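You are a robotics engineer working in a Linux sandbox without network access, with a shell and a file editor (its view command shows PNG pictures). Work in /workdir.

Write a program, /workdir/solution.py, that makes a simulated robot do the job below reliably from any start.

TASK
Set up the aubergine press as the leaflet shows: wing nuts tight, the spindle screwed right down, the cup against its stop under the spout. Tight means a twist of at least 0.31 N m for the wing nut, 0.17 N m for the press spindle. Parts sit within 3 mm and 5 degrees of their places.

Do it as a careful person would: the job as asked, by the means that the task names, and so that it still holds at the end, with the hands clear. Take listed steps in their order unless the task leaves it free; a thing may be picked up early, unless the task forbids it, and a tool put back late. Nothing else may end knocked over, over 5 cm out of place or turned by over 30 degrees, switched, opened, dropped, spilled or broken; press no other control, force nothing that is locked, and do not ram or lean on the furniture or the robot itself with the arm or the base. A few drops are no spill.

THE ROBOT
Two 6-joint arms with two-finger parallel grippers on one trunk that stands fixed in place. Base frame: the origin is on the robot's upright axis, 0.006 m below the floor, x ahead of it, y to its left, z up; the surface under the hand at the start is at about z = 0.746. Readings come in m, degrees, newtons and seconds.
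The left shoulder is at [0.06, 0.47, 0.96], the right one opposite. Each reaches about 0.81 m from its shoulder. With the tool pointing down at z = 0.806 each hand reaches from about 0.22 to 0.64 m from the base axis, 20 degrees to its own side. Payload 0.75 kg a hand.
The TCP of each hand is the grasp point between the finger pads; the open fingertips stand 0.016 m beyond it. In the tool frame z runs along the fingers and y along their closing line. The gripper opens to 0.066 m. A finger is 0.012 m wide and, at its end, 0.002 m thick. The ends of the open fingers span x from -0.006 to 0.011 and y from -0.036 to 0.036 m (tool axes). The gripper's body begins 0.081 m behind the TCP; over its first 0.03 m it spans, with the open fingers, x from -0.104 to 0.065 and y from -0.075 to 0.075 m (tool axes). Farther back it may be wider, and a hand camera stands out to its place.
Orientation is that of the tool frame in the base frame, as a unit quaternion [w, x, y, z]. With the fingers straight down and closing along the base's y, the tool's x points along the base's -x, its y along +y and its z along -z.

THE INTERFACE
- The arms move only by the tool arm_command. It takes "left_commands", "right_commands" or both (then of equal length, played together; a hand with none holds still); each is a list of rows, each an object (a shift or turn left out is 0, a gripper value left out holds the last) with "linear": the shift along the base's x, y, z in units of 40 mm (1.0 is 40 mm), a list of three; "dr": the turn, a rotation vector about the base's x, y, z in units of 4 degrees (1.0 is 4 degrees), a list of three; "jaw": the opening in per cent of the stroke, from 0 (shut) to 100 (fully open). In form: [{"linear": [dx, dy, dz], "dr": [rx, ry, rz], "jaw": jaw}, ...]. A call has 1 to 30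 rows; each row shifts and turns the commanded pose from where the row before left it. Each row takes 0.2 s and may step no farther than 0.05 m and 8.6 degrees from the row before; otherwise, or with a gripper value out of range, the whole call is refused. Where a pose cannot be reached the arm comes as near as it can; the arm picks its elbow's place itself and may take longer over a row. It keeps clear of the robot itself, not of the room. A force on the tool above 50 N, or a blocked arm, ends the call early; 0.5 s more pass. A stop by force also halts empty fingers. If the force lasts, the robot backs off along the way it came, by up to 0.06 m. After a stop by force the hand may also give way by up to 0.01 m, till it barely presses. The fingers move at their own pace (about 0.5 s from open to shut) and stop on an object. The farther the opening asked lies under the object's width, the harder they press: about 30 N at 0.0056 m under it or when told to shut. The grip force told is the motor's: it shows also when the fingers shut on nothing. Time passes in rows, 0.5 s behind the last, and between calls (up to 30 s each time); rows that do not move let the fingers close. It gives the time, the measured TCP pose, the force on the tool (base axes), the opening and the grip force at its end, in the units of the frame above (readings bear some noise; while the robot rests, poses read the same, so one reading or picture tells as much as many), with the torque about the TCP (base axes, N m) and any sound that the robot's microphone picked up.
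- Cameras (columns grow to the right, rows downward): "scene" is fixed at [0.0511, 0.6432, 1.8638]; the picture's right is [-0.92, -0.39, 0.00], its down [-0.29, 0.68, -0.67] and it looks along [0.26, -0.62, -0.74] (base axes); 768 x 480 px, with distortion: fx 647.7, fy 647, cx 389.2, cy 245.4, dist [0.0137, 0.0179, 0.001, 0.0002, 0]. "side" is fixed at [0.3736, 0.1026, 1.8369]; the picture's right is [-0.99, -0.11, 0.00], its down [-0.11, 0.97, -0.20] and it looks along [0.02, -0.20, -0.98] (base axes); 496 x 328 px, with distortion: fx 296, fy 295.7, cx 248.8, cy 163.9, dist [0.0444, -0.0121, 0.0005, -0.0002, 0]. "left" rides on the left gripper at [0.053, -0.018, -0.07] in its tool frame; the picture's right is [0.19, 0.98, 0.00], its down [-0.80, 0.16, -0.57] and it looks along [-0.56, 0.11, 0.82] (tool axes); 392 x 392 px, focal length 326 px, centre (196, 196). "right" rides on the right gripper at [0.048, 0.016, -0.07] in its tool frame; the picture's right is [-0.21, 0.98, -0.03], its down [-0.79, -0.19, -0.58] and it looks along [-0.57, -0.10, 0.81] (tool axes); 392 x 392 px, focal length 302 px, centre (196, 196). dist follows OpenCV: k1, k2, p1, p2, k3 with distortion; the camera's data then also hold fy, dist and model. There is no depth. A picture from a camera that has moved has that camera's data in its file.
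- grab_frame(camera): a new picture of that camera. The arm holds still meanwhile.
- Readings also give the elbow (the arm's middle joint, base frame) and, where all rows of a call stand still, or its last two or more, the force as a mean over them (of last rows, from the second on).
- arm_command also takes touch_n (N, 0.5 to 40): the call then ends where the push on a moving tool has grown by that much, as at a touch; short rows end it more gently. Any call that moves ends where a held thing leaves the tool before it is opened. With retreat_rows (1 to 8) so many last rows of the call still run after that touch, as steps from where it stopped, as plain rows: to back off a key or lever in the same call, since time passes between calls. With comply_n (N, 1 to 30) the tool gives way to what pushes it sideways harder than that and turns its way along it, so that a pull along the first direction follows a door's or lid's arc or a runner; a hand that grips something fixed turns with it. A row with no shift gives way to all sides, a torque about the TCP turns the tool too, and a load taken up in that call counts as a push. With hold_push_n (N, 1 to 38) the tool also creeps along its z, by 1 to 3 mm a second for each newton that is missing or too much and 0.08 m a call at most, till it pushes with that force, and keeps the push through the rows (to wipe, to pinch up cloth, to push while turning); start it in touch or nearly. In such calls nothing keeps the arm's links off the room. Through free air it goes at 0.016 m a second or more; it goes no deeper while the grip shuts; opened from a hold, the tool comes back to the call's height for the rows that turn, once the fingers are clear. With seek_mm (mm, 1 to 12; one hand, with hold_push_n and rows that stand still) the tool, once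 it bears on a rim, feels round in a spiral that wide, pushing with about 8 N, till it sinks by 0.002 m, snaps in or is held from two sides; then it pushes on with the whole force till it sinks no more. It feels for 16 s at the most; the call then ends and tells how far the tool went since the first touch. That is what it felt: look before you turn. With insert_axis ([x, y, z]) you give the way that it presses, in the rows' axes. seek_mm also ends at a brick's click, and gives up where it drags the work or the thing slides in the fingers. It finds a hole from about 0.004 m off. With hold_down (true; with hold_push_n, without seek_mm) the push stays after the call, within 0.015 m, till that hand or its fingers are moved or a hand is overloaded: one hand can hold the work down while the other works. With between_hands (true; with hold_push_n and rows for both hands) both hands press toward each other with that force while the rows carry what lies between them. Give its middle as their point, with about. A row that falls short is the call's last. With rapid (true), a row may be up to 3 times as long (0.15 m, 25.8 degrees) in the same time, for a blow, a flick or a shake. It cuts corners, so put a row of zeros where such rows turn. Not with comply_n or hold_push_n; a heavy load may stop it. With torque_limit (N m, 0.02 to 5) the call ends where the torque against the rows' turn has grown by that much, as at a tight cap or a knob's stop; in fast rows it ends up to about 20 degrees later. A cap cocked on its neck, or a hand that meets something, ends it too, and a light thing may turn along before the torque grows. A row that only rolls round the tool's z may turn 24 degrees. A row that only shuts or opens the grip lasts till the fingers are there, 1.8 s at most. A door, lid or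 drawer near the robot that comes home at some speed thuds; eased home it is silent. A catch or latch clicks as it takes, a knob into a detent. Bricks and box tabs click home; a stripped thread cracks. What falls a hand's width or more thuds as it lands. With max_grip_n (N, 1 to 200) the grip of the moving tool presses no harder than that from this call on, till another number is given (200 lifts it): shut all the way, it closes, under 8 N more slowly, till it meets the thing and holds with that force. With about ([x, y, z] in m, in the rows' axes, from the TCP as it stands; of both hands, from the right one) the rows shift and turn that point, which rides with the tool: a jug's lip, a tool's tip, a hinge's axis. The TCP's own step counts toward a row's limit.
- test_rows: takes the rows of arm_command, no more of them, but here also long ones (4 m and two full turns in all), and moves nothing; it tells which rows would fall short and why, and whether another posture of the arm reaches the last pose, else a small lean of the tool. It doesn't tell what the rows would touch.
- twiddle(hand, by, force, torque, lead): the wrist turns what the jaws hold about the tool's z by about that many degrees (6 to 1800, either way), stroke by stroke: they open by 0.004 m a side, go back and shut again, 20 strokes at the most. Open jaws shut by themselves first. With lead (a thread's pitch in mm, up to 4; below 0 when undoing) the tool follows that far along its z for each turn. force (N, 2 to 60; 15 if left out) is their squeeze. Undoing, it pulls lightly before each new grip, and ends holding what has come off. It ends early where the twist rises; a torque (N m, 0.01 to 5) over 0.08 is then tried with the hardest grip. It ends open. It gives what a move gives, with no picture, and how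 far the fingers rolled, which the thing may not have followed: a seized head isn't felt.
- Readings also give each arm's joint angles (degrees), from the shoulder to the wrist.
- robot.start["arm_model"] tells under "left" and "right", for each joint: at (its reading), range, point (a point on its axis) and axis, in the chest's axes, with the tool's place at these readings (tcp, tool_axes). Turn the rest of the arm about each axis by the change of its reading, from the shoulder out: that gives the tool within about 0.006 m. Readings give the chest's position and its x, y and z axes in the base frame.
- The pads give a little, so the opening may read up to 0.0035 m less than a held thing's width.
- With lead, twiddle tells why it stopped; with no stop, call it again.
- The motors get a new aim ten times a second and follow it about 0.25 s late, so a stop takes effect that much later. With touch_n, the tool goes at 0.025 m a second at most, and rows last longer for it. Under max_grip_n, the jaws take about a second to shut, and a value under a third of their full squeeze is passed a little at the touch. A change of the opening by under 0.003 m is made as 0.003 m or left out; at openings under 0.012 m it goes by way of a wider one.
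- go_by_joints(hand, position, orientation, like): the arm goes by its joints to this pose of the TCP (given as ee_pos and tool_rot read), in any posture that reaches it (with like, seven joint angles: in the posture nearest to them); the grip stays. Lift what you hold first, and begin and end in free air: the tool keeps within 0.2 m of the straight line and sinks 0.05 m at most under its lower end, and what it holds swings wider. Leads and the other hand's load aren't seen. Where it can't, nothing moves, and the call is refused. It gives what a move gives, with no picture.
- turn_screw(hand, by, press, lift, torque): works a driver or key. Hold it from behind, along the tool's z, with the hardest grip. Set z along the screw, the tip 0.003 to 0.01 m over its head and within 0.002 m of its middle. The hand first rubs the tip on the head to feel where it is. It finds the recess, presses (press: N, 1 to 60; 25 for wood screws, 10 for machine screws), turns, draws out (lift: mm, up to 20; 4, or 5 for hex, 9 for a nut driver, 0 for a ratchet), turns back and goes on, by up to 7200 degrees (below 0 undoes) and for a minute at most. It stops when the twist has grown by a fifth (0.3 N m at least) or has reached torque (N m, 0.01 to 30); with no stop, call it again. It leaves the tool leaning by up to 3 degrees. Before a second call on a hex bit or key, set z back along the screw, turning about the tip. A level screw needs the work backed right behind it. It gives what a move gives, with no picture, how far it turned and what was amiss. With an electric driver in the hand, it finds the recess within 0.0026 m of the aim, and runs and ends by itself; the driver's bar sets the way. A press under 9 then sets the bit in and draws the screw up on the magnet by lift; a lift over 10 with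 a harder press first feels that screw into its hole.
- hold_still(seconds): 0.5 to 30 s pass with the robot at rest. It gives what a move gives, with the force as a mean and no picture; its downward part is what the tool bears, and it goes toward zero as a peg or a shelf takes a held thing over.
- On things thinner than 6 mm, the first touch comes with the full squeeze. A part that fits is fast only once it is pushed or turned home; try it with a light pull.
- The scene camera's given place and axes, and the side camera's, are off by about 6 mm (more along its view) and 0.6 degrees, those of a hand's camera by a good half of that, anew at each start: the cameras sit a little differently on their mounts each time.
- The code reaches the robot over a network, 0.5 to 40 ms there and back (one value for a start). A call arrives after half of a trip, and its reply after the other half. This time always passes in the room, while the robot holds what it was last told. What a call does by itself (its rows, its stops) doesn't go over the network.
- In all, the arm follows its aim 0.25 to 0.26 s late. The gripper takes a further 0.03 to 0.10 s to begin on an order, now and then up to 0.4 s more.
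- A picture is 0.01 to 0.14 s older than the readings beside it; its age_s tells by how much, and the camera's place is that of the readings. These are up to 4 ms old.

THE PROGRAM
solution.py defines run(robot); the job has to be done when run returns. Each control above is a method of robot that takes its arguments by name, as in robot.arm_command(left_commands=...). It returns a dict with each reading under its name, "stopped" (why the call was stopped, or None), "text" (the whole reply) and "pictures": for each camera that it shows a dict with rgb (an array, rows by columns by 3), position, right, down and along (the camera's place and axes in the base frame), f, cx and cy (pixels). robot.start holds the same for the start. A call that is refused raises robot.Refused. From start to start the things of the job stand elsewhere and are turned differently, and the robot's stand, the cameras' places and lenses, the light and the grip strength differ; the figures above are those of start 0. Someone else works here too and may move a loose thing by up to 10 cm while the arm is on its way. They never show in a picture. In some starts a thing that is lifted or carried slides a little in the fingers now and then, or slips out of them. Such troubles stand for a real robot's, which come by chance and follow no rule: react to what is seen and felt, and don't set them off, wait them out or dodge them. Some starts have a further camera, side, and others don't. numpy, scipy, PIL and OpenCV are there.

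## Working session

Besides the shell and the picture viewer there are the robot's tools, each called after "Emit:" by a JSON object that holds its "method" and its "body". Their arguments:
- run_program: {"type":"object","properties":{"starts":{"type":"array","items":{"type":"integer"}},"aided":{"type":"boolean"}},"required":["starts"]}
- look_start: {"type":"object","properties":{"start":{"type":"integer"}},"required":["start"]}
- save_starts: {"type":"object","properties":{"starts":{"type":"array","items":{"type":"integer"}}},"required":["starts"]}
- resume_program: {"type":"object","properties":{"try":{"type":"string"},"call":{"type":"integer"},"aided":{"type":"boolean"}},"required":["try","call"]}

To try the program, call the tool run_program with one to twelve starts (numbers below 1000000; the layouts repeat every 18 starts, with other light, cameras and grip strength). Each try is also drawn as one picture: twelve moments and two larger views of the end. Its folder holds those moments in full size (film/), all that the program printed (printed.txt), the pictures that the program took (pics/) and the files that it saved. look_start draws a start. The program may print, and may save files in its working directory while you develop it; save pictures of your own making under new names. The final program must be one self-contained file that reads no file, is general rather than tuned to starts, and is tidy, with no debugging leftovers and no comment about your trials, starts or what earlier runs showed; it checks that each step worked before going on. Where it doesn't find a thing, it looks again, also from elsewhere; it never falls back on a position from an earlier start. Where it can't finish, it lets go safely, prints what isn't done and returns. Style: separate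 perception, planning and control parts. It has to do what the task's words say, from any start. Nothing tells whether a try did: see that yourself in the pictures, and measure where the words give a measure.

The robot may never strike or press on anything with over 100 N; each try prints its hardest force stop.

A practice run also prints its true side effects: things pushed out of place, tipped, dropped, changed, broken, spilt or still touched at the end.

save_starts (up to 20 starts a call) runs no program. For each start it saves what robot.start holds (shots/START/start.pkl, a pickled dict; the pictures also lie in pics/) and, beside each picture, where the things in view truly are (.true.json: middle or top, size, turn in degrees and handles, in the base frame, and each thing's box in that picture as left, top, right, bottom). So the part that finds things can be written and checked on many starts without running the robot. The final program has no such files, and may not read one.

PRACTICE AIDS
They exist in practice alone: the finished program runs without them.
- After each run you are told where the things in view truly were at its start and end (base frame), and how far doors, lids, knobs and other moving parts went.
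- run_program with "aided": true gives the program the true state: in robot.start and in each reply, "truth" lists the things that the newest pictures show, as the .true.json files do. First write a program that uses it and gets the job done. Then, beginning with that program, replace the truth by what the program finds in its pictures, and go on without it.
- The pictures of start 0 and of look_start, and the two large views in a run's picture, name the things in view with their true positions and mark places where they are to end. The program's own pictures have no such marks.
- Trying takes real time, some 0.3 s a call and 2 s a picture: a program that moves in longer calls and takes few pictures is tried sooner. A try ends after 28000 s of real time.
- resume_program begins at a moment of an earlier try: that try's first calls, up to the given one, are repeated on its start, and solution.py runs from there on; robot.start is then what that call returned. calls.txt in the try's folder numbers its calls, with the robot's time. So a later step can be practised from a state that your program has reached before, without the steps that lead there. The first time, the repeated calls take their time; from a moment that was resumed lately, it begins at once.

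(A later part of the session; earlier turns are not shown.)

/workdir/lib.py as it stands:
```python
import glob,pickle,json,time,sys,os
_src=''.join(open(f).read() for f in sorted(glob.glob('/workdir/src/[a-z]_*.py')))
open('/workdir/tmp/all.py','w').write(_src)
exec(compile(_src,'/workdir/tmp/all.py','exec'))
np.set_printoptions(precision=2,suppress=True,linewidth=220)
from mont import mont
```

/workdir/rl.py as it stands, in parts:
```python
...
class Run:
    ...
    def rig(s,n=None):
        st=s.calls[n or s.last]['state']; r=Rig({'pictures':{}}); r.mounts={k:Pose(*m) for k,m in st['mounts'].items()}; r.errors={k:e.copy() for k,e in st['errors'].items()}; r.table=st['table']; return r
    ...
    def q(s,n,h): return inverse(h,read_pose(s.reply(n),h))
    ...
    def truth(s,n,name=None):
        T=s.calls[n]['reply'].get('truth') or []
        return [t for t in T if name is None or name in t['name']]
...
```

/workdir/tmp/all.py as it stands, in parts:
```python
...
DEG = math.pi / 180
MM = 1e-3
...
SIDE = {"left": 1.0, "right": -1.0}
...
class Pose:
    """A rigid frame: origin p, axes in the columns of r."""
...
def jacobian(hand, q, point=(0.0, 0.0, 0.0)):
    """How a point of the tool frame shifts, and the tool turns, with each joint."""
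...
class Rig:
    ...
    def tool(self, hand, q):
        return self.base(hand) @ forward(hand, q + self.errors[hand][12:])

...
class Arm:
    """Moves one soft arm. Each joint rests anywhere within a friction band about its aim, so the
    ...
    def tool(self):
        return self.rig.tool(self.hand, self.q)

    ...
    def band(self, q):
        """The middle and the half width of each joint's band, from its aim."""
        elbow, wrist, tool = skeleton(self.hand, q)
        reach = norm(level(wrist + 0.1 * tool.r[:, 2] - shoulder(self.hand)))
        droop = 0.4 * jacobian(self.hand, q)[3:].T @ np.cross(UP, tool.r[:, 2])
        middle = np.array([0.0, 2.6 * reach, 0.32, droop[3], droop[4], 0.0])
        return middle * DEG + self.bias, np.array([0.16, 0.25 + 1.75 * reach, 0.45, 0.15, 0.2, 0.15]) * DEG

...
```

```bash
cd /workdir && cat src/d_vision.py src/e_scene.py
```

```text
# ======================================================================================
# Perception: finding things and fitting their shapes to the edges in the pictures
# ======================================================================================

EDGE_BINS = 8
KEY_HEIGHTS = {"press": (PLATE_TOP, 86), "basket": (81,), "plunger": (13, 45.7), "tube": (158,), "crossbar": (15,),
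               "nut": (11, 22), "spindle": (94.8,), "cup": (41,), "block": (32.5,), "leaflet": (0, 268)}
SYMMETRY = {"press": 360, "leaflet": 360, "crossbar": 180, "block": 180, "nut": 180, "spindle": 60}


def levelled(view):
    """The picture at a standard brightness."""
    image = view.rgb.astype(np.float32)
    return cv2.GaussianBlur(image * np.float32(170 / max(np.percentile(image[::4, ::4].max(-1), 85), 30)), (0, 0), 0.6)


def slopes(image):
    return cv2.Scharr(image, -1, 1, 0, scale=1 / 32), cv2.Scharr(image, -1, 0, 1, scale=1 / 32)


def edge_field(image):
    """For each pixel the edge's strength (0 to 1) times the cosine and sine of twice its normal's angle."""
    gx, gy = slopes(image)
    xx, yy, xy = (cv2.transform(a * b, np.ones((1, 3))) for a, b in ((gx, gx), (gy, gy), (gx, gy)))
    size = np.sqrt(xx + yy) + 1e-3
    return cv2.merge([xx - yy, 2 * xy]) / (size * (size + 12))[..., None]


def edge_pyramid(view):
    """Edge strength by direction, pooled ever more coarsely."""
    if "pyramid" not in view.cache:
        angles = 2 * math.pi * np.arange(EDGE_BINS) / EDGE_BINS
        maps = edge_field(levelled(view)) @ np.array([np.cos(angles), np.sin(angles)], np.float32)
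        maps, view.cache["pyramid"] = np.clip(255 * maps, 0, 255).astype(np.uint8), []
        for _ in range(4):
            view.cache["pyramid"].append(cv2.GaussianBlur(maps, (0, 0), 0.6))
            maps = np.ascontiguousarray(cv2.dilate(maps, np.ones((3, 3)))[::2, ::2])
    return view.cache["pyramid"]


def edge_peaks(view, pixels, normals, reach):
    """Offsets and strengths of the edges that lie along each normal."""
    offsets = np.arange(-reach, reach + 0.01, 0.5)
    places = (pixels[:, None] + offsets[:, None] * normals[:, None]).astype(np.float32)
    if "slopes" not in view.cache:
        view.cache["slopes"] = slopes(levelled(view))
    gx, gy = (cv2.remap(g, places, None, cv2.INTER_CUBIC) for g in view.cache["slopes"])
    nx, ny = normals[:, None, :1], normals[:, None, 1:]
    g = np.maximum(norm(gx * nx + gy * ny) - norm(gy * nx - gx * ny), 0)
    before, here, after = g[:, :-2], g[:, 1:-1], g[:, 2:]
    fine = np.clip(0.5 * (before - after) / np.minimum(before - 2 * here + after, -1e-6), -0.5, 0.5)
    return offsets[1:-1] + 0.5 * fine, ((here >= before) & (here > after)) * here ** 2 / (here ** 2 + 25)


def arm_screens(rig, view):
    """The parts of the robot that may hide something in this view."""
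    return [body for hand in SIDE for body in rig.bodies(hand, view.joints[hand], view.openings[hand])
            if hand != view.name or body.kind == "finger"]


def unscreened(rig, view):
    """A mask of the pixels that do not show the robot."""
    if "unscreened" not in view.cache:
        grid = np.stack(np.meshgrid(*(np.arange(1.5, n, 4) for n in view.size)), -1)
        rays = view.rays(grid.reshape(-1, 2))
        hidden = np.any([b.hides(view.pose.p, view.pose.p + 3 * rays) for b in arm_screens(rig, view)], axis=0)
        hidden = cv2.resize(hidden.reshape(grid.shape[:2]).astype(np.float32), tuple(map(int, view.size)))
        view.cache["unscreened"] = cv2.erode((hidden < 0.1).astype(np.uint8), np.ones((7, 7)),
                                             borderType=cv2.BORDER_CONSTANT, borderValue=0)
    return view.cache["unscreened"]


def leeway(shift_mm, turn_deg, scale=0.0):
    return np.array([*np.multiply(shift_mm, MM), *np.radians(turn_deg), scale]) + 1e-7


class EdgeFit:
    """Fits a thing's pose, and perhaps its scale, to the edges in some views.

    The spread tells how far the guess may be off. A thing in a hand is given and fitted in that
    hand's tool frame, and turns about the grasp point.
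    """

    def __init__(self, rig, guess, views, spread, others=(), hand=None):
        self.rig, self.guess, self.views, self.spread, self.others = rig, guess, views, spread, others
        self.frames = [rig.tool(hand, v.joints[hand]) if hand else Pose() for v in views]
        self.pivot = np.zeros(3) if hand else guess.pose.p
        self.change, self.covariance = np.zeros(7), np.diag(spread ** 2)
        self.quality, self.weakest, self.count = 0.0, 0.0, 0
        self.search()
        for width in (1.3, 0.9, 0.7):
            self.refine(width)

    @property
    def thing(self):
        pose = self.guess.pose.turned(self.change[3:6], self.pivot).shifted(self.change[:3])
        return self.guess.at(pose, self.guess.scale * (1 + self.change[6]))

    def samples(self):
        """For each view that shows the thing: pixels, normals, and how the pixels follow the seven values."""
        thing = self.thing
        for view, frame in zip(self.views, self.frames):
            points, tangents = thing.at(frame @ thing.pose).outline(view.pose.p)
            pixels = view.project(points)
            seen = view.contains(pixels)
            seen[seen] = unscreened(self.rig, view)[tuple(pixels[seen].round().astype(int).T[::-1])] > 0
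            for other in self.others:
                seen[seen] = ~other.hides(view.pose.p, points[seen])
            if seen.sum() >= 8:
                d, p = view.derivative(points[seen]), frame.local(points[seen])
                normals = unit((d @ tangents[seen, :, None])[..., 0])[:, ::-1] * [1, -1]
                motion = np.concatenate([np.tile(np.eye(3), (len(p), 1, 1)), -skew(p - self.pivot - self.change[:3]),
                                         (p - thing.pose.p)[..., None]], 2)
                yield view, pixels[seen], normals, d @ frame.r @ motion

    def search(self):
        """Tries many poses and breeds the best, from coarse to fine."""
        random = np.random.default_rng(0)
        samples = [(view, *(a[::1 + len(pixels) // 120] for a in (pixels, normals, motion)))
                   for view, pixels, normals, motion in self.samples()]
        best = np.zeros((1, 7))
        for width in np.geomspace(1.2, 0.06, 7):
            tries = best[random.integers(len(best), size=500)] + width * random.standard_normal((500, 7))
            tries = np.vstack([best, tries])
            score, count = 0.0, 10
            for view, pixels, normals, motion in samples:
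                motion = motion * self.spread
                coarse = int(np.clip(math.log2(0.6 * width * norm(motion).mean() + 1e-9), 0, 3))
                maps = edge_pyramid(view)[coarse]
                at = ((pixels[..., None] + motion @ tries.T) / 2 ** coarse + 0.5).astype(int)
                bins = np.round(np.arctan2(normals[:, 1], normals[:, 0]) * EDGE_BINS / math.pi).astype(int) % EDGE_BINS
                score += maps[at[:, 1].clip(0, maps.shape[0] - 1), at[:, 0].clip(0, maps.shape[1] - 1),
                              bins[:, None]].sum(0) / 255
                count += len(pixels)
            best = tries[np.argsort(0.002 * (tries ** 2).sum(1) - score / count)[:25]]
        self.change = best[0] * self.spread

    def refine(self, width):
        """Draws the outline to the edges within the width (pixels); each view may be a little off as a whole."""
        terms = [(*edge_peaks(view, pixels, normals, 4), normals, (normals[:, None] @ motion)[:, 0], np.zeros(2))
                 for view, pixels, normals, motion in self.samples()]
        step = np.zeros(7)
        for _ in range(5):
            h, g, hits = np.diag(self.spread ** -2.0), -self.change / self.spread ** 2, []
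            shifts = []
            for offsets, strengths, normals, motion, shift in terms:
                pull = strengths * np.exp(-0.5 * ((offsets - (motion @ step + normals @ shift)[:, None]) / width) ** 2)
                pull /= pull.sum(1, keepdims=True) + 0.25
                hits.append(pull.sum())
                rows = np.hstack([motion, normals])
                a, b = (rows.T * pull.sum(1)) @ rows, rows.T @ (pull * offsets).sum(1)
                gain = np.linalg.solve(a[7:, 7:] + np.eye(2) / 0.3 ** 2, np.column_stack([a[7:, :7], b[7:]]))
                h, g = h + a[:7, :7] - a[:7, 7:] @ gain[:, :7], g + b[:7] - a[:7, 7:] @ gain[:, 7]
                shifts.append(gain)
            self.covariance = np.linalg.inv(h)
            step = self.covariance @ g
            for term, gain in zip(terms, shifts):
                term[4][:] = gain[:, 7] - gain[:, :7] @ step
        self.change = self.change + step
        counts = np.array([len(term[0]) for term in terms])
        self.count = counts.sum()
        self.quality = sum(hits) / (0.8 * self.count + 10)
        self.weakest = ((np.array(hits) + 5) / (0.8 * counts + 5)).min(initial=self.quality)


class TableMap:
    """The edges of several views laid over each other at given heights, to tell where a thing may be."""

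    CELL, CORNER, CELLS = 1.5 * MM, np.array([0.17, -0.68]), (580, 860)

    def __init__(self, rig, views):
        self.rig, self.views, self.fields = rig, views, {}

    def field(self, z):
        """The mean edge field, and the mean yellowness, in a level plane."""
        key = round(z / (2 * MM))
        if key not in self.fields:
            total, count = np.zeros(self.CELLS[::-1] + (3,), np.float32), np.zeros(self.CELLS[::-1], np.float32)
            for view in self.views:
                lens = np.array([[view.f, 0, view.centre[0]], [0, view.f, view.centre[1]], [0, 0, 1]])
                plane = np.column_stack([[self.CELL, 0, 0], [0, self.CELL, 0], [*self.CORNER, z] - view.pose.p])
                warp, flags = lens @ view.pose.r.T @ plane, cv2.INTER_LINEAR | cv2.WARP_INVERSE_MAP
                seen = cv2.warpPerspective(unscreened(self.rig, view), warp, self.CELLS, flags=flags)
                seen *= np.add.outer(*(warp[2, i] * np.arange(self.CELLS[i]) for i in (1, 0))) > -warp[2, 2]
                x, y, w, h = cv2.boundingRect(seen)
                if min(w, h) > 8:
                    image = cv2.warpPerspective(levelled(view), warp @ [[1, 0, x], [0, 1, y], [0, 0, 1]], (w, h),
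                                                flags=flags)
                    layers = np.dstack([edge_field(image), np.log((image[..., 1] + 10) / (image[..., 2] + 10))])
                    total[y:y + h, x:x + w] += layers * seen[y:y + h, x:x + w, None]
                    count += seen
            self.fields[key] = cv2.GaussianBlur(total / (count[..., None] + 1), (0, 0), 0.8)
        return self.fields[key]

    def match(self, thing, yaw):
        """How well the thing's level edges agree with the map at each place."""
        points, tangents = thing.at(Pose(r=rot_z(yaw))).outline(50 * UP)
        half = int(norm(level(points)).max() / self.CELL) + 2
        score, count = 0.0, 0
        for height in np.array(KEY_HEIGHTS[thing.kind]) * thing.scale * MM:
            chosen = (abs(points[:, 2] - height) < 5 * MM) & (abs(tangents[:, 2]) < 0.9)
            twice = 2 * np.arctan2(tangents[chosen, 1], tangents[chosen, 0])
            kernel = np.zeros((2 * half + 1, 2 * half + 1, 2), np.float32)
            cells = (points[chosen, :2] / self.CELL).round().astype(int) + half
            np.add.at(kernel, (cells[:, 1], cells[:, 0]), -np.column_stack([np.cos(twice), np.sin(twice)]))
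            field = self.field(thing.pose.p[2] + height)
            score += sum(cv2.filter2D(field[..., i], -1, kernel[..., i], borderType=cv2.BORDER_CONSTANT)
                         for i in (0, 1))
            count += chosen.sum()
        return score / count

    def match_brass(self, thing, yaw):
        """How much yellower than its surroundings the thing's footprint is at each place."""
        points = thing.at(Pose(r=rot_z(yaw))).surface()
        half = int(norm(level(points)).max() / self.CELL) + 2
        kernel = np.zeros((2 * half + 1, 2 * half + 1), np.float32)
        kernel[tuple(((points[:, 1::-1] / self.CELL).round().astype(int) + half).T)] = 1
        yellow = cv2.GaussianBlur(self.field(thing.pose.p[2] + points[:, 2].mean())[..., 2], (0, 0), 1)
        return cv2.filter2D(cv2.morphologyEx(yellow, cv2.MORPH_TOPHAT, np.ones((25, 25))), -1, kernel / kernel.sum())

    def candidates(self, thing, yaws):
        """Poses of an upright thing whose height and scale are known, the likeliest first."""
        best, best_yaw = np.full(self.CELLS[::-1], -1.0), np.zeros(self.CELLS[::-1])
        for yaw in yaws:
            score = (self.match_brass if thing.kind == "nut" else self.match)(thing, yaw)
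            best_yaw[score > best] = yaw
            best = np.maximum(best, score)
        rows, columns = np.nonzero((best == ndimage.maximum_filter(best, 15)) & (best > 0.02))
        for i in np.argsort(-best[rows, columns]):
            place = self.CORNER + self.CELL * np.array([columns[i], rows[i]])
            yield thing.at(Pose([*place, thing.pose.p[2]], rot_z(best_yaw[rows[i], columns[i]])))


# ======================================================================================
# Perception: what stands where
# ======================================================================================

PARTS = {"block": "block", "basket": "basket", "plunger": "plunger", "crossbar": "crossbar", "cup": "cup",
         "first tube": "tube", "second tube": "tube", "spindle": "spindle", "first nut": "nut", "second nut": "nut"}
FOOT_HEIGHTS = {"tube": (32.5, 0.0), "spindle": (5.0,)}
GOOD_FIT = {"press": 0.55, "leaflet": 0.4, "block": 0.58, "crossbar": 0.66, "basket": 0.55, "plunger": 0.55, "cup": 0.55,
            "tube": 0.5, "spindle": 0.52, "nut": 0.54}


def yaws_to_try(kind):
    period = SYMMETRY.get(kind)
    if period == 360:
        return np.radians(np.arange(-45, 46, 3))
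    return np.radians(np.arange(0, period, 15 if kind in ("nut", "spindle") else 3)) if period else [0.0]


def upright_leeway(kind, shift_mm, scale=0.0):
    turn = 0 if kind not in SYMMETRY else 8 if kind in ("nut", "spindle") else 2
    return leeway((shift_mm, shift_mm, 0.6), (0.7 * (kind == "tube"),) * 2 + (turn,), scale)


class Scene:
    """The things that stand somewhere, by name, and those in the hands, in their tool frames."""

    def __init__(self, rig):
        self.rig, self.things, self.held = rig, {}, {}

    def others(self, name):
        return [thing for other, thing in self.things.items() if other != name]

    def fit(self, name, guess, views, spread):
        """The fitted thing, or None if the views don't bear it out."""
        fit = EdgeFit(self.rig, guess, views, spread, self.others(name))
        return fit if fit.quality > GOOD_FIT[guess.kind] else None

    def vacant(self, name, guess):
        """Whether no other thing takes up that place."""
        return all(np.mean(other.distance(guess.surface()) < 4 * MM) < 0.45 for other in self.others(name))

    def search(self, name, guesses, table_map, allowed=lambda thing: True, scale_spread=0.0):
        """Looks all over the table for a thing that stands as high, and is as large, as one of the guesses."""
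        fits = []
        for guess in guesses:
            candidates = table_map.candidates(guess, yaws_to_try(guess.kind))
            for candidate in itertools.islice((c for c in candidates if allowed(c) and self.vacant(name, c)), 4):
                fits.append(self.fit(name, candidate, table_map.views, upright_leeway(guess.kind, 4, scale_spread)))
        best = max(filter(None, fits), key=lambda fit: fit.quality * fit.count ** 0.1, default=None)
        if best:
            self.things[name] = best.thing
        return best

    def search_part(self, name, table_map):
        kind, scale = PARTS[name], self.things["press"].scale
        feet = [Pose((self.rig.table + height * scale * MM) * UP) for height in FOOT_HEIGHTS.get(kind, (0.0,))]
        return self.search(name, [Thing(kind, foot, scale) for foot in feet], table_map)

    def search_again(self, name, views):
        last = self.things.pop(name)
        found = self.search_part(name, TableMap(self.rig, views))
        self.things.setdefault(name, last)
        return found is not None

    def search_all(self, views):
        """Looks for the press and all about it; gives the names of the parts that are missing."""
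        table_map, floor = TableMap(self.rig, views), Pose(self.rig.table * UP)
        self.things.clear()
        if not self.search("press", [Thing("press", floor, s) for s in (0.92, 1.0)], table_map, scale_spread=0.03):
            return ["press"]
        self.search("leaflet", [Thing("leaflet", floor, s) for s in (0.96, 1.0, 1.04)], table_map,
                    lambda thing: self.things["press"].pose.local(thing.pose.p)[0] > 0.15, 0.02)
        return [name for name in PARTS if not self.search_part(name, table_map)]
```

```bash
cd /workdir && ls runs | tail -14; grep -v "fit#" runs/013_start4/say.txt | cut -c1-250; grep -v "fit#" runs/013_start9/say.txt | cut -c1-250
```

```text
008_start3
009_start1
010_start1
011_start1
013_start0
013_start10
013_start13
013_start15
013_start2
013_start3
013_start4
013_start5
013_start7
013_start9
[59] press [ 576.46 -105.42  740.72] -9.3 0.992
[59] leaflet [ 861.75 -176.64  740.69] -2.6 1.010
[59] block [ 606.07 -429.49  739.6 ] 86.8 0.992
[59] basket [451.93 126.61 739.7 ] -0.0 0.992
[59] plunger [673.19 116.42 740.17] -0.0 0.992
[59] crossbar [ 414.24 -407.6   740.13] 99.0 0.992
[59] cup [720.64 216.1  739.46] -0.0 0.992
[59] first tube [ 621.89 -341.31  772.11] 0.0 0.992
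[59] second tube [ 604.53 -388.29  772.34] -0.0 0.992
[59] spindle [ 602.62 -489.76  745.3 ] -5.1 0.992
[59] first nut [574.84 218.39 739.94] 85.5 0.992
[59] second nut [480.02 239.59 740.12] 79.0 0.992
[59] ===== basket clock 114
[59] LEG basket right 0.45  lean 45 Grip(point=(0, 47.4, 72), turn=0, pad=9, width=4, cost=0.0)
[70] opening 3.7 for 4.0
[73] STOPPED stopped in row 6 (right hand): the force on the tool passed its limit at 50 N (the readings are from after the stop); the commanded pose is now the measured one experiment>work>assemble>bring>insert>move>travel>follow
[74] Traceback (most recent call last):
  File "solution.py", line 1892, in run
    try: experiment(j)
         ~~~~~~~~~~^^^
  File "solution.py", line 1917, in experiment
    j.work()
    ~~~~~~^^
  File "solution.py", line 1839, in work
    self.assemble(step)
    ~~~~~~~~~~~~~^^^^^^
  File "solution.py", line 1828, in assemble
    if self.in_place(step, self.bring(step)):
                           ~~~~~~~~~~^^^^^^
  File "solution.py", line 1805, in bring
    self.insert(hand, step.base, inward @ leg.goal.shifted(level(place.entry)), place.entry[2] - HOVER)
    ~~~~~~~~~~~^^^^^^^^^^^^^^^^^^^^^^^^^^^^^^^^^^^^^^^^^^^^^^^^^^^^^^^^^^^^^^^^^^^^^^^^^^^^^^^^^^^^^^^^
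  File "solution.py", line 1635, in insert
    self.move(hand, self.rig.joints(hand, self.tool_for(hand, pose).shifted((depth + HOVER) * UP)))
    ~~~~~~~~~^^^^^^^^^^^^^^^^^^^^^^^^^^^^^^^^^^^^^^^^^^^^^^^^^^^^^^^^^^^^^^^^^^^^^^^^^^^^^^^^^^^^^^
  File "solution.py", line 1486, in move
    self.arms[hand].travel(self.plan.route(hand, q), 0.7 if hand in self.scene.held else 1.0)
    ~~~~~~~~~~~~~~~~~~~~~~^^^^^^^^^^^^^^^^^^^^^^^^^^^^^^^^^^^^^^^^^^^^^^^^^^^^^^^^^^^^^^^^^^^
  File "solution.py", line 1396, in travel
    self.follow(np.column_stack([np.interp(marks, done, joint) for joint in route.T]), **limits)
    ~~~~~~~~~~~^^^^^^^^^^^^^^^^^^^^^^^^^^^^^^^^^^^^^^^^^^^^^^^^^^^^^^^^^^^^^^^^^^^^^^^^^^^^^^^^^
  File "solution.py", line 1387, in follow
    self.send(aims, rest, **limits)
    ~~~~~~~~~^^^^^^^^^^^^^^^^^^^^^^
  File "solution.py", line 1377, in send
    raise Halted(f"the {self.hand} arm was stopped: {reply['stopped'] or 'out of reach'}")
<run_path>.Halted: the right arm was stopped: stopped in row 6 (right hand): the force on the tool passed its limit at 50 N (the readings are from after the stop); the commanded pose is now the measured one

[74] real time 309 s, cpu 42 s
[59] press [ 545.67 -122.66  748.02] -11.0 0.964
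[59] leaflet [ 815.49 -188.44  748.5 ] -13.2 0.938
[59] block [ 559.88 -398.22  746.59] 59.4 0.964
[59] basket [530.39 129.93 746.94] 0.0 0.964
[59] plunger [663.8   48.26 747.48] -0.0 0.964
[59] crossbar [ 378.2  -388.72  747.46] 99.8 0.964
[59] cup [706.18 178.25 747.41] 0.0 0.964
[59] first tube [ 579.59 -328.68  778.38] 0.0 0.964
[59] second tube [ 575.25 -360.81  778.42] -0.0 0.964
[59] spindle [ 530.37 -448.39  752.05] 37.8 0.964
[59] first nut [454.51 178.29 747.36] 129.6 0.964
[59] second nut [430.29 133.2  747.02] 44.6 0.964
[59] ===== basket clock 116
[59] LEG basket left 0.00 relay lean 10 Grip(point=(0, 47.4, 72), turn=0, pad=9, width=4, cost=0.0)
[70] LEG basket left 0.09 relay lean 20 Grip(point=(0, 47.4, 72), turn=0, pad=9, width=4, cost=0.0)
[79] opening 3.1 for 3.9
[82] STOPPED stopped in row 7 (left hand): the force on the tool passed its limit at 50 N (the readings are from after the stop); the commanded pose is now the measured one experiment>work>assemble>bring>insert>move>travel>follow
[83] Traceback (most recent call last):
  File "solution.py", line 1892, in run
    try: experiment(j)
         ~~~~~~~~~~^^^
  File "solution.py", line 1917, in experiment
    j.work()
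    ~~~~~~^^
  File "solution.py", line 1839, in work
    self.assemble(step)
    ~~~~~~~~~~~~~^^^^^^
  File "solution.py", line 1828, in assemble
    if self.in_place(step, self.bring(step)):
                           ~~~~~~~~~~^^^^^^
  File "solution.py", line 1800, in bring
    self.insert(hand, None, leg.goal, 0.0)
    ~~~~~~~~~~~^^^^^^^^^^^^^^^^^^^^^^^^^^^
  File "solution.py", line 1635, in insert
    self.move(hand, self.rig.joints(hand, self.tool_for(hand, pose).shifted((depth + HOVER) * UP)))
    ~~~~~~~~~^^^^^^^^^^^^^^^^^^^^^^^^^^^^^^^^^^^^^^^^^^^^^^^^^^^^^^^^^^^^^^^^^^^^^^^^^^^^^^^^^^^^^^
  File "solution.py", line 1486, in move
    self.arms[hand].travel(self.plan.route(hand, q), 0.7 if hand in self.scene.held else 1.0)
    ~~~~~~~~~~~~~~~~~~~~~~^^^^^^^^^^^^^^^^^^^^^^^^^^^^^^^^^^^^^^^^^^^^^^^^^^^^^^^^^^^^^^^^^^^
  File "solution.py", line 1396, in travel
    self.follow(np.column_stack([np.interp(marks, done, joint) for joint in route.T]), **limits)
    ~~~~~~~~~~~^^^^^^^^^^^^^^^^^^^^^^^^^^^^^^^^^^^^^^^^^^^^^^^^^^^^^^^^^^^^^^^^^^^^^^^^^^^^^^^^^
  File "solution.py", line 1387, in follow
    self.send(aims, rest, **limits)
    ~~~~~~~~~^^^^^^^^^^^^^^^^^^^^^^
  File "solution.py", line 1377, in send
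    raise Halted(f"the {self.hand} arm was stopped: {reply['stopped'] or 'out of reach'}")
<run_path>.Halted: the left arm was stopped: stopped in row 7 (left hand): the force on the tool passed its limit at 50 N (the readings are from after the stop); the commanded pose is now the measured one

[83] real time 344 s, cpu 44 s
```

```bash
cd /workdir && cat > tmp/t.py <<'E'
from rl import *
np.set_printoptions(precision=1,suppress=True,linewidth=220)
for d,h,a,b in (('013_start4','right',62,74),('013_start9','left',70,83)):
    R=Run(d)
    for n in range(a,b+1):
        c=R.calls[n]; r=c['reply']
        T=[t for t in R.truth(n,'basket')]
        s='%d %s %s'%(n,c['name'],c['where'][-30:])
        if h+'_ee_pos' in r: s+=' '+str(R.rig().tool(h,R.q(n,h)).p/MM)+' q'+str(R.q(n,h)/DEG)+' F'+str(r[h+'_force'])+' op %.1f'%(r[h+'_opening']/MM)+' rows %d'%len(c['args'].get(h+'_commands',[]))
        if T: s+=' %s tilt %s z %s'%(T[0]['centre'],T[0]['tilt'],T[0]['foot_top_z'])
        print(s)
E
python3 tmp/t.py; grep "fit#" runs/013_start4/say.txt runs/013_start9/say.txt; ls runs/013_start4 runs/013_start4/film
```

```text
62 arm_command >take>reach>move>travel>follow [321.9 101.  864.8] q[ 73.8  46.2  64.2 -38.6  48.5  65.4] F[-5.9, -21.4, 1.8] op 65.9 rows 8 [0.452, 0.128, 0.782] tilt 0 z [0.742, 0.822]
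63 grab_frame >bring>take>reach>view>picture [0.452, 0.128, 0.782] tilt 0 z [0.742, 0.822]
64 arm_command >take>reach>move>travel>follow [398.8 102.9 872.2] q[ 54.8  48.9  57.5  24.6  40.9 -42.4] F[5.0, 4.5, 4.8] op 65.9 rows 21 [0.452, 0.128, 0.782] tilt 0 z [0.742, 0.822]
65 grab_frame >bring>take>reach>view>picture [0.452, 0.128, 0.782] tilt 0 z [0.742, 0.822]
66 arm_command assemble>bring>take>reach>jaws [399.1 102.3 869.7] q[ 54.7  49.1  57.5  24.6  40.9 -42.3] F[5.9, 7.7, 5.3] op 24.1 rows 2 [0.452, 0.128, 0.782] tilt 0 z [0.742, 0.822]
67 arm_command take>reach>slide>travel>follow [405.5 130.  843.4] q[ 55.2  55.4  53.3  32.4  34.2 -48.7] F[-14.1, -20.5, 3.8] op 24.1 rows 10 [0.452, 0.128, 0.782] tilt 0 z [0.742, 0.822]
68 arm_command take>reach>slide>travel>follow [405.7 130.2 816.9] q[ 55.2  58.   53.4  34.7  31.9 -51.5] F[-4.8, -6.8, 4.6] op 24.1 rows 9 [0.452, 0.128, 0.782] tilt 0 z [0.742, 0.822]
69 arm_command >bring>take>reach>settle>nudge [405.3 130.9 817.4] q[ 55.2  58.   53.3  35.2  32.  -51.9] F[6.8, 7.7, -7.2] op 24.1 rows 2 [0.452, 0.128, 0.782] tilt 0 z [0.742, 0.822]
70 arm_command assemble>bring>take>grasp>jaws [406.3 130.4 817.3] q[ 55.1  58.1  53.2  34.9  32.1 -51.6] F[5.2, 7.9, -2.1] op 3.7 rows 2 [0.451, 0.125, 0.782] tilt 0 z [0.742, 0.822]
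71 arm_command bring>take>slide>travel>follow [403.9 125.4 820. ] q[ 55.1  57.5  52.5  31.1  35.3 -47.3] F[7.2, 10.1, -19.5] op 3.7 rows 9 [0.448, 0.118, 0.784] tilt 2 z [0.742, 0.826]
72 grab_frame semble>bring>take>view>picture [0.448, 0.118, 0.784] tilt 2 z [0.742, 0.826]
73 arm_command ring>insert>move>travel>follow [398.9 114.2 820.2] q[ 54.8  55.9  54.5  29.9  37.9 -46.2] F[-0.2, -1.5, 0.5] op 3.3 rows 30 [0.443, 0.11, 0.783] tilt 1 z [0.742, 0.825]
74 go_by_joints sert>move>travel>follow>anchor [399.1 114.4 820.3] q[ 54.7  55.9  54.5  30.2  37.8 -46.6] F[5.9, 8.0, -0.2] op 3.3 rows 0 [0.443, 0.111, 0.783] tilt 1 z [0.742, 0.825]
70 grab_frame semble>bring>find>view>picture [0.561, 0.074, 0.785] tilt 0 z [0.746, 0.824]
71 arm_command assemble>bring>take>reach>jaws [376.5  66.4 987. ] q[53.  28.8 63.  -1.2 84.6 62.1] F[-11.8, 17.4, -5.7] op 66.0 rows 2 [0.561, 0.074, 0.785] tilt 0 z [0.746, 0.824]
72 arm_command >take>reach>move>travel>follow [464.8  78.4 822. ] q[ 51.8  37.   91.6 -48.7  33.2  84.7] F[0.8, -3.4, 5.5] op 66.0 rows 16 [0.561, 0.074, 0.785] tilt 0 z [0.746, 0.824]
73 grab_frame >bring>take>reach>view>picture [0.561, 0.074, 0.785] tilt 0 z [0.746, 0.824]
74 arm_command >take>reach>move>travel>follow [565.3 122.3 886.9] q[34.6 45.8 53.6 -0.3 63.9 16.1] F[-21.1, 13.1, -2.1] op 66.0 rows 18 [0.561, 0.074, 0.785] tilt 0 z [0.746, 0.824]
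75 grab_frame >bring>take>reach>view>picture [0.561, 0.074, 0.785] tilt 0 z [0.746, 0.824]
76 arm_command assemble>bring>take>reach>jaws [566.3 121.8 886.8] q[34.6 46.1 53.1 -0.1 64.1 15.9] F[-20.8, 14.6, -1.9] op 24.5 rows 2 [0.561, 0.074, 0.785] tilt 0 z [0.746, 0.824]
77 arm_command take>reach>slide>travel>follow [579.9 119.5 850. ] q[34.3 49.6 54.1 -1.5 57.3 16.6] F[0.4, -1.5, 5.2] op 24.5 rows 9 [0.561, 0.074, 0.785] tilt 0 z [0.746, 0.824]
78 arm_command take>reach>slide>travel>follow [580.2 119.8 824.6] q[34.2 51.3 56.  -1.7 53.6 17.1] F[3.3, -1.1, 4.2] op 24.5 rows 9 [0.561, 0.074, 0.785] tilt 0 z [0.746, 0.824]
79 arm_command assemble>bring>take>grasp>jaws [580.  119.3 824.6] q[34.3 51.3 56.  -1.9 53.5 17.1] F[-2.3, 1.5, 3.7] op 3.1 rows 2 [0.562, 0.074, 0.785] tilt 0 z [0.746, 0.824]
80 arm_command bring>take>slide>travel>follow [575.5 122.3 833.8] q[34.3 51.1 54.  -1.4 58.1 16.1] F[26.6, -18.6, -14.9] op 3.1 rows 9 [0.556, 0.079, 0.793] tilt 3 z [0.751, 0.834]
81 grab_frame semble>bring>take>view>picture [0.556, 0.079, 0.793] tilt 3 z [0.751, 0.834]
82 arm_command ring>insert>move>travel>follow [523.4  85.2 829.2] q[39.7 48.3 59.8 -0.  57.3 10.9] F[-17.3, 13.8, -1.9] op 3.1 rows 21 [0.498, 0.046, 0.788] tilt 3 z [0.745, 0.83]
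83 go_by_joints sert>move>travel>follow>anchor [524.   85.7 829.2] q[39.7 48.4 59.7 -0.3 57.5 10.9] F[-2.5, 1.8, -2.8] op 3.1 rows 0 [0.498, 0.046, 0.788] tilt 3 z [0.745, 0.83]
runs/013_start4/say.txt:[63]   fit#68 basket  [63] q0.71 n146 d [-1.07 -0.97  0.59] [ 0. -0. -0.]
runs/013_start4/say.txt:[65]   fit#69 basket  [63, 65] q0.73 n250 d [ 1.2   0.02 -0.15] [ 0. -0.  0.]
runs/013_start4/say.txt:[72]   fit#70 basket right [72] q0.65 n33 d [0.57 0.98 0.55] [-0.31 -0.8  -0.35]
runs/013_start9/say.txt:[62]   fit#68 basket  [62] q0.31 n151 d [ 3.22 -3.97  0.7 ] [-0. -0. -0.]
runs/013_start9/say.txt:[70]   fit#69 basket  [64, 66, 68, 69, 70] q0.74 n776 d [-0.6   0.49  0.31] [ 0.  0. -0.]
runs/013_start9/say.txt:[70]   fit#70 basket  [64, 66, 68, 69, 70] q0.33 n452 d [-2.78  1.15 -0.85] [-0. -0. -0.]
runs/013_start9/say.txt:[70]   fit#71 basket  [64, 66, 68, 69, 70] q0.41 n365 d [11.61 -3.95 -0.38] [ 0. -0.  0.]
runs/013_start9/say.txt:[70]   fit#72 basket  [64, 66, 68, 69, 70] q0.46 n301 d [ 0.68 -0.17 -0.1 ] [ 0. -0.  0.]
runs/013_start9/say.txt:[73]   fit#73 basket  [73] q0.75 n151 d [-1.06 -0.18 -0.09] [-0. -0. -0.]
runs/013_start9/say.txt:[75]   fit#74 basket  [73, 75] q0.74 n200 d [ 1.43  0.38 -0.05] [-0. -0. -0.]
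runs/013_start9/say.txt:[81]   fit#75 basket left [81] q0.52 n21 d [ 0.19 -0.05  0.69] [-1.18  1.71  0.16]
runs/013_start4:
calls.txt
film
film.png
log.pkl
pics
printed.txt
say.txt
solution.py

runs/013_start4/film:
00_0s.png
01_13s.png
02_20s.png
03_34s.png
04_49s.png
05_63s.png
06_77s.png
07_91s.png
08_107s.png
09_145s.png
10_163s.png
11_174s.png
```

```bash
cd /workdir && cat > tmp/t.py <<'E'
from rl import *
np.set_printoptions(precision=2,suppress=True,linewidth=220)
rows={}
for d in (0,2,3,5,7,10,13,15):
    R=Run('013_start%d'%d)
    for n in sorted(R.calls):
        c=R.calls[n]; r=c['reply']
        if c['name']!='arm_command' or 'lower' in c['where'] or 'jaws' in c['where'] or 'relax' in c['where'] or 'take>slide' in c['where']: continue
        for h in SIDE:
            if h+'_commands' in c['args']:
                st=c['state']; kind=st['held'][h][0] if h in st['held'] else 'none'
                q=R.q(n,h); aim=st['arms'][h]['aim']
                a=Arm.__new__(Arm); a.hand=h; a.bias=np.zeros(6)
                mid,half=a.band(q)
                com=(Pose(st['held'][h][1],st['held'][h][2])@[0,0,0.03]) if kind!='none' else np.zeros(3)
                tq=-jacobian(h,q,com)[2]
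                rows.setdefault(kind,[]).append((d,n,(q-aim-mid)/DEG,tq,half/DEG))
for k,v in rows.items():
    e=np.array([x[2] for x in v]); t=np.array([x[3] for x in v])
    print(k,len(v),'slope deg/m',(e*t).sum(0)/((t*t).sum(0)+1e-9),'rms',e.std(0))
    for d in (0,2,3,5,7,10,13,15):
        m=np.array([x[0]==d for x in v])
        if m.any() and k in('basket','none','plunger','crossbar'): print('    ',d,m.sum(),(e*t)[m].sum(0)/((t*t)[m].sum(0)+1e-9), t[m].mean(0))
E
python3 tmp/t.py
```

```text
none 1111 slope deg/m [ 0.   -0.25 -0.39  0.49 -0.83 -0.  ] rms [3.9  2.56 1.86 2.79 1.92 5.97]
     0 120 [ 0.    0.18  0.12  0.61 -1.86 -0.  ] [ 0.    0.48  0.33  0.01  0.03 -0.  ]
     2 168 [ 0.   -0.38  0.53 -1.51 -3.93 -0.  ] [ 0.    0.46  0.31  0.   -0.    0.  ]
     3 121 [ 0.   -0.63 -1.15 -2.47  1.29 -0.  ] [ 0.    0.46  0.31  0.   -0.   -0.  ]
     5 147 [ 0.   -0.27 -1.27  2.28  0.79 -0.  ] [ 0.    0.47  0.32 -0.03  0.01 -0.  ]
     7 161 [ 0.   -0.1  -0.47 -0.12 -0.3  -0.  ] [ 0.    0.46  0.31 -0.02  0.01 -0.  ]
     10 117 [ 0.   -0.54  0.03 -2.74 -2.11  0.  ] [ 0.    0.47  0.32  0.    0.   -0.  ]
     13 141 [ 0.   -0.15 -0.54  1.66 -0.38  0.  ] [0.   0.46 0.31 0.01 0.   0.  ]
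     15 136 [ 0.   -0.17 -0.48  5.63 -1.18 -0.  ] [ 0.    0.48  0.32  0.01  0.   -0.  ]
basket 78 slope deg/m [ 0.    1.33 -0.89  1.95 11.34 22.8 ] rms [0.16 3.4  1.86 0.91 4.19 1.43]
     0 7 [0.   0.89 0.06 6.87 2.89 2.89] [0.   0.55 0.37 0.05 0.09 0.02]
     2 9 [ 0.    0.25 -1.52 -6.49 16.92 20.29] [0.   0.68 0.43 0.01 0.13 0.03]
     3 9 [ 0.    1.07 -0.48  3.21  7.11 -1.31] [0.   0.62 0.38 0.09 0.07 0.03]
     5 17 [  0.     3.16  -1.21 -16.06  12.09  51.04] [0.   0.7  0.44 0.02 0.14 0.03]
     7 6 [ 0.   -0.57  1.26 -3.51  1.84  9.6 ] [0.   0.55 0.33 0.01 0.05 0.01]
     10 11 [ 0.    1.01 -1.26 -0.21 10.65  6.4 ] [0.   0.7  0.43 0.05 0.13 0.03]
     13 11 [  0.     0.2   -1.91 269.92  14.21  24.12] [ 0.    0.7   0.44 -0.    0.14  0.03]
     15 8 [ 0.    2.05  0.85  1.42  1.46 13.23] [0.   0.63 0.39 0.04 0.1  0.02]
plunger 57 slope deg/m [  0.    -0.81   1.8    7.26   1.77 734.57] rms [1.53 4.29 4.04 1.99 1.96 3.67]
     0 11 [   0.     -2.53    5.46    5.18  -31.55 2132.72] [ 0.    0.54  0.38  0.07  0.06 -0.  ]
     2 8 [     0.        0.88      0.47     49.21      0.25 -12925.55] [0.   0.69 0.43 0.01 0.13 0.  ]
     3 8 [0.   0.48 0.72 1.17 4.3  9.75] [0.   0.74 0.46 0.01 0.16 0.  ]
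     5 5 [  0.     1.18  -1.84 -12.16   4.55  33.26] [0.   0.71 0.45 0.01 0.15 0.  ]
     7 4 [   0.      0.21   -0.29   -0.41    1.81 -409.3 ] [ 0.    0.75  0.47  0.02  0.16 -0.  ]
     10 5 [    0.      -0.63    -1.75    32.09    10.07 -9090.21] [0.   0.7  0.44 0.03 0.13 0.  ]
     13 5 [   0.     -5.56    9.83  -40.35   -1.57 -909.91] [ 0.    0.69  0.44 -0.01  0.15  0.  ]
     15 11 [  0.    -1.28   1.35 -49.21   3.41 -50.7 ] [0.   0.74 0.46 0.   0.16 0.  ]
tube 144 slope deg/m [   0.     -1.18    1.21   -1.76   -1.23 -131.11] rms [ 3.07  4.49  3.76 10.21  2.81 11.7 ]
crossbar 70 slope deg/m [   0.      0.13    5.19   -8.86    1.01 -934.57] rms [ 1.98  7.54  8.4  10.12  1.44 21.1 ]
     0 10 [    0.      -1.32     9.12   -36.06     5.98 40065.22] [ 0.    0.54  0.34 -0.06  0.04  0.  ]
     2 20 [  0.     2.15   0.84   1.94  -0.16 130.21] [ 0.    0.56  0.31 -0.07  0.05 -0.  ]
     3 11 [   0.     -1.17    7.55    0.1    -2.87 1244.65] [ 0.    0.61  0.38 -0.1   0.06 -0.  ]
     5 13 [ 0.    2.46  0.24  1.34  2.33 31.05] [ 0.    0.64  0.38 -0.15  0.05  0.  ]
     13 11 [     0.        0.72      0.38    -37.11      5.94 -10006.  ] [ 0.    0.64  0.39 -0.11  0.05 -0.  ]
     15 5 [    0.     -10.63    31.31   -10.04    -4.95 -3340.44] [ 0.    0.58  0.37 -0.12  0.04 -0.  ]
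nut 34 slope deg/m [  0.    -1.63   0.88   5.16   2.05 -71.82] rms [0.9  2.66 1.83 0.86 2.22 3.87]
```

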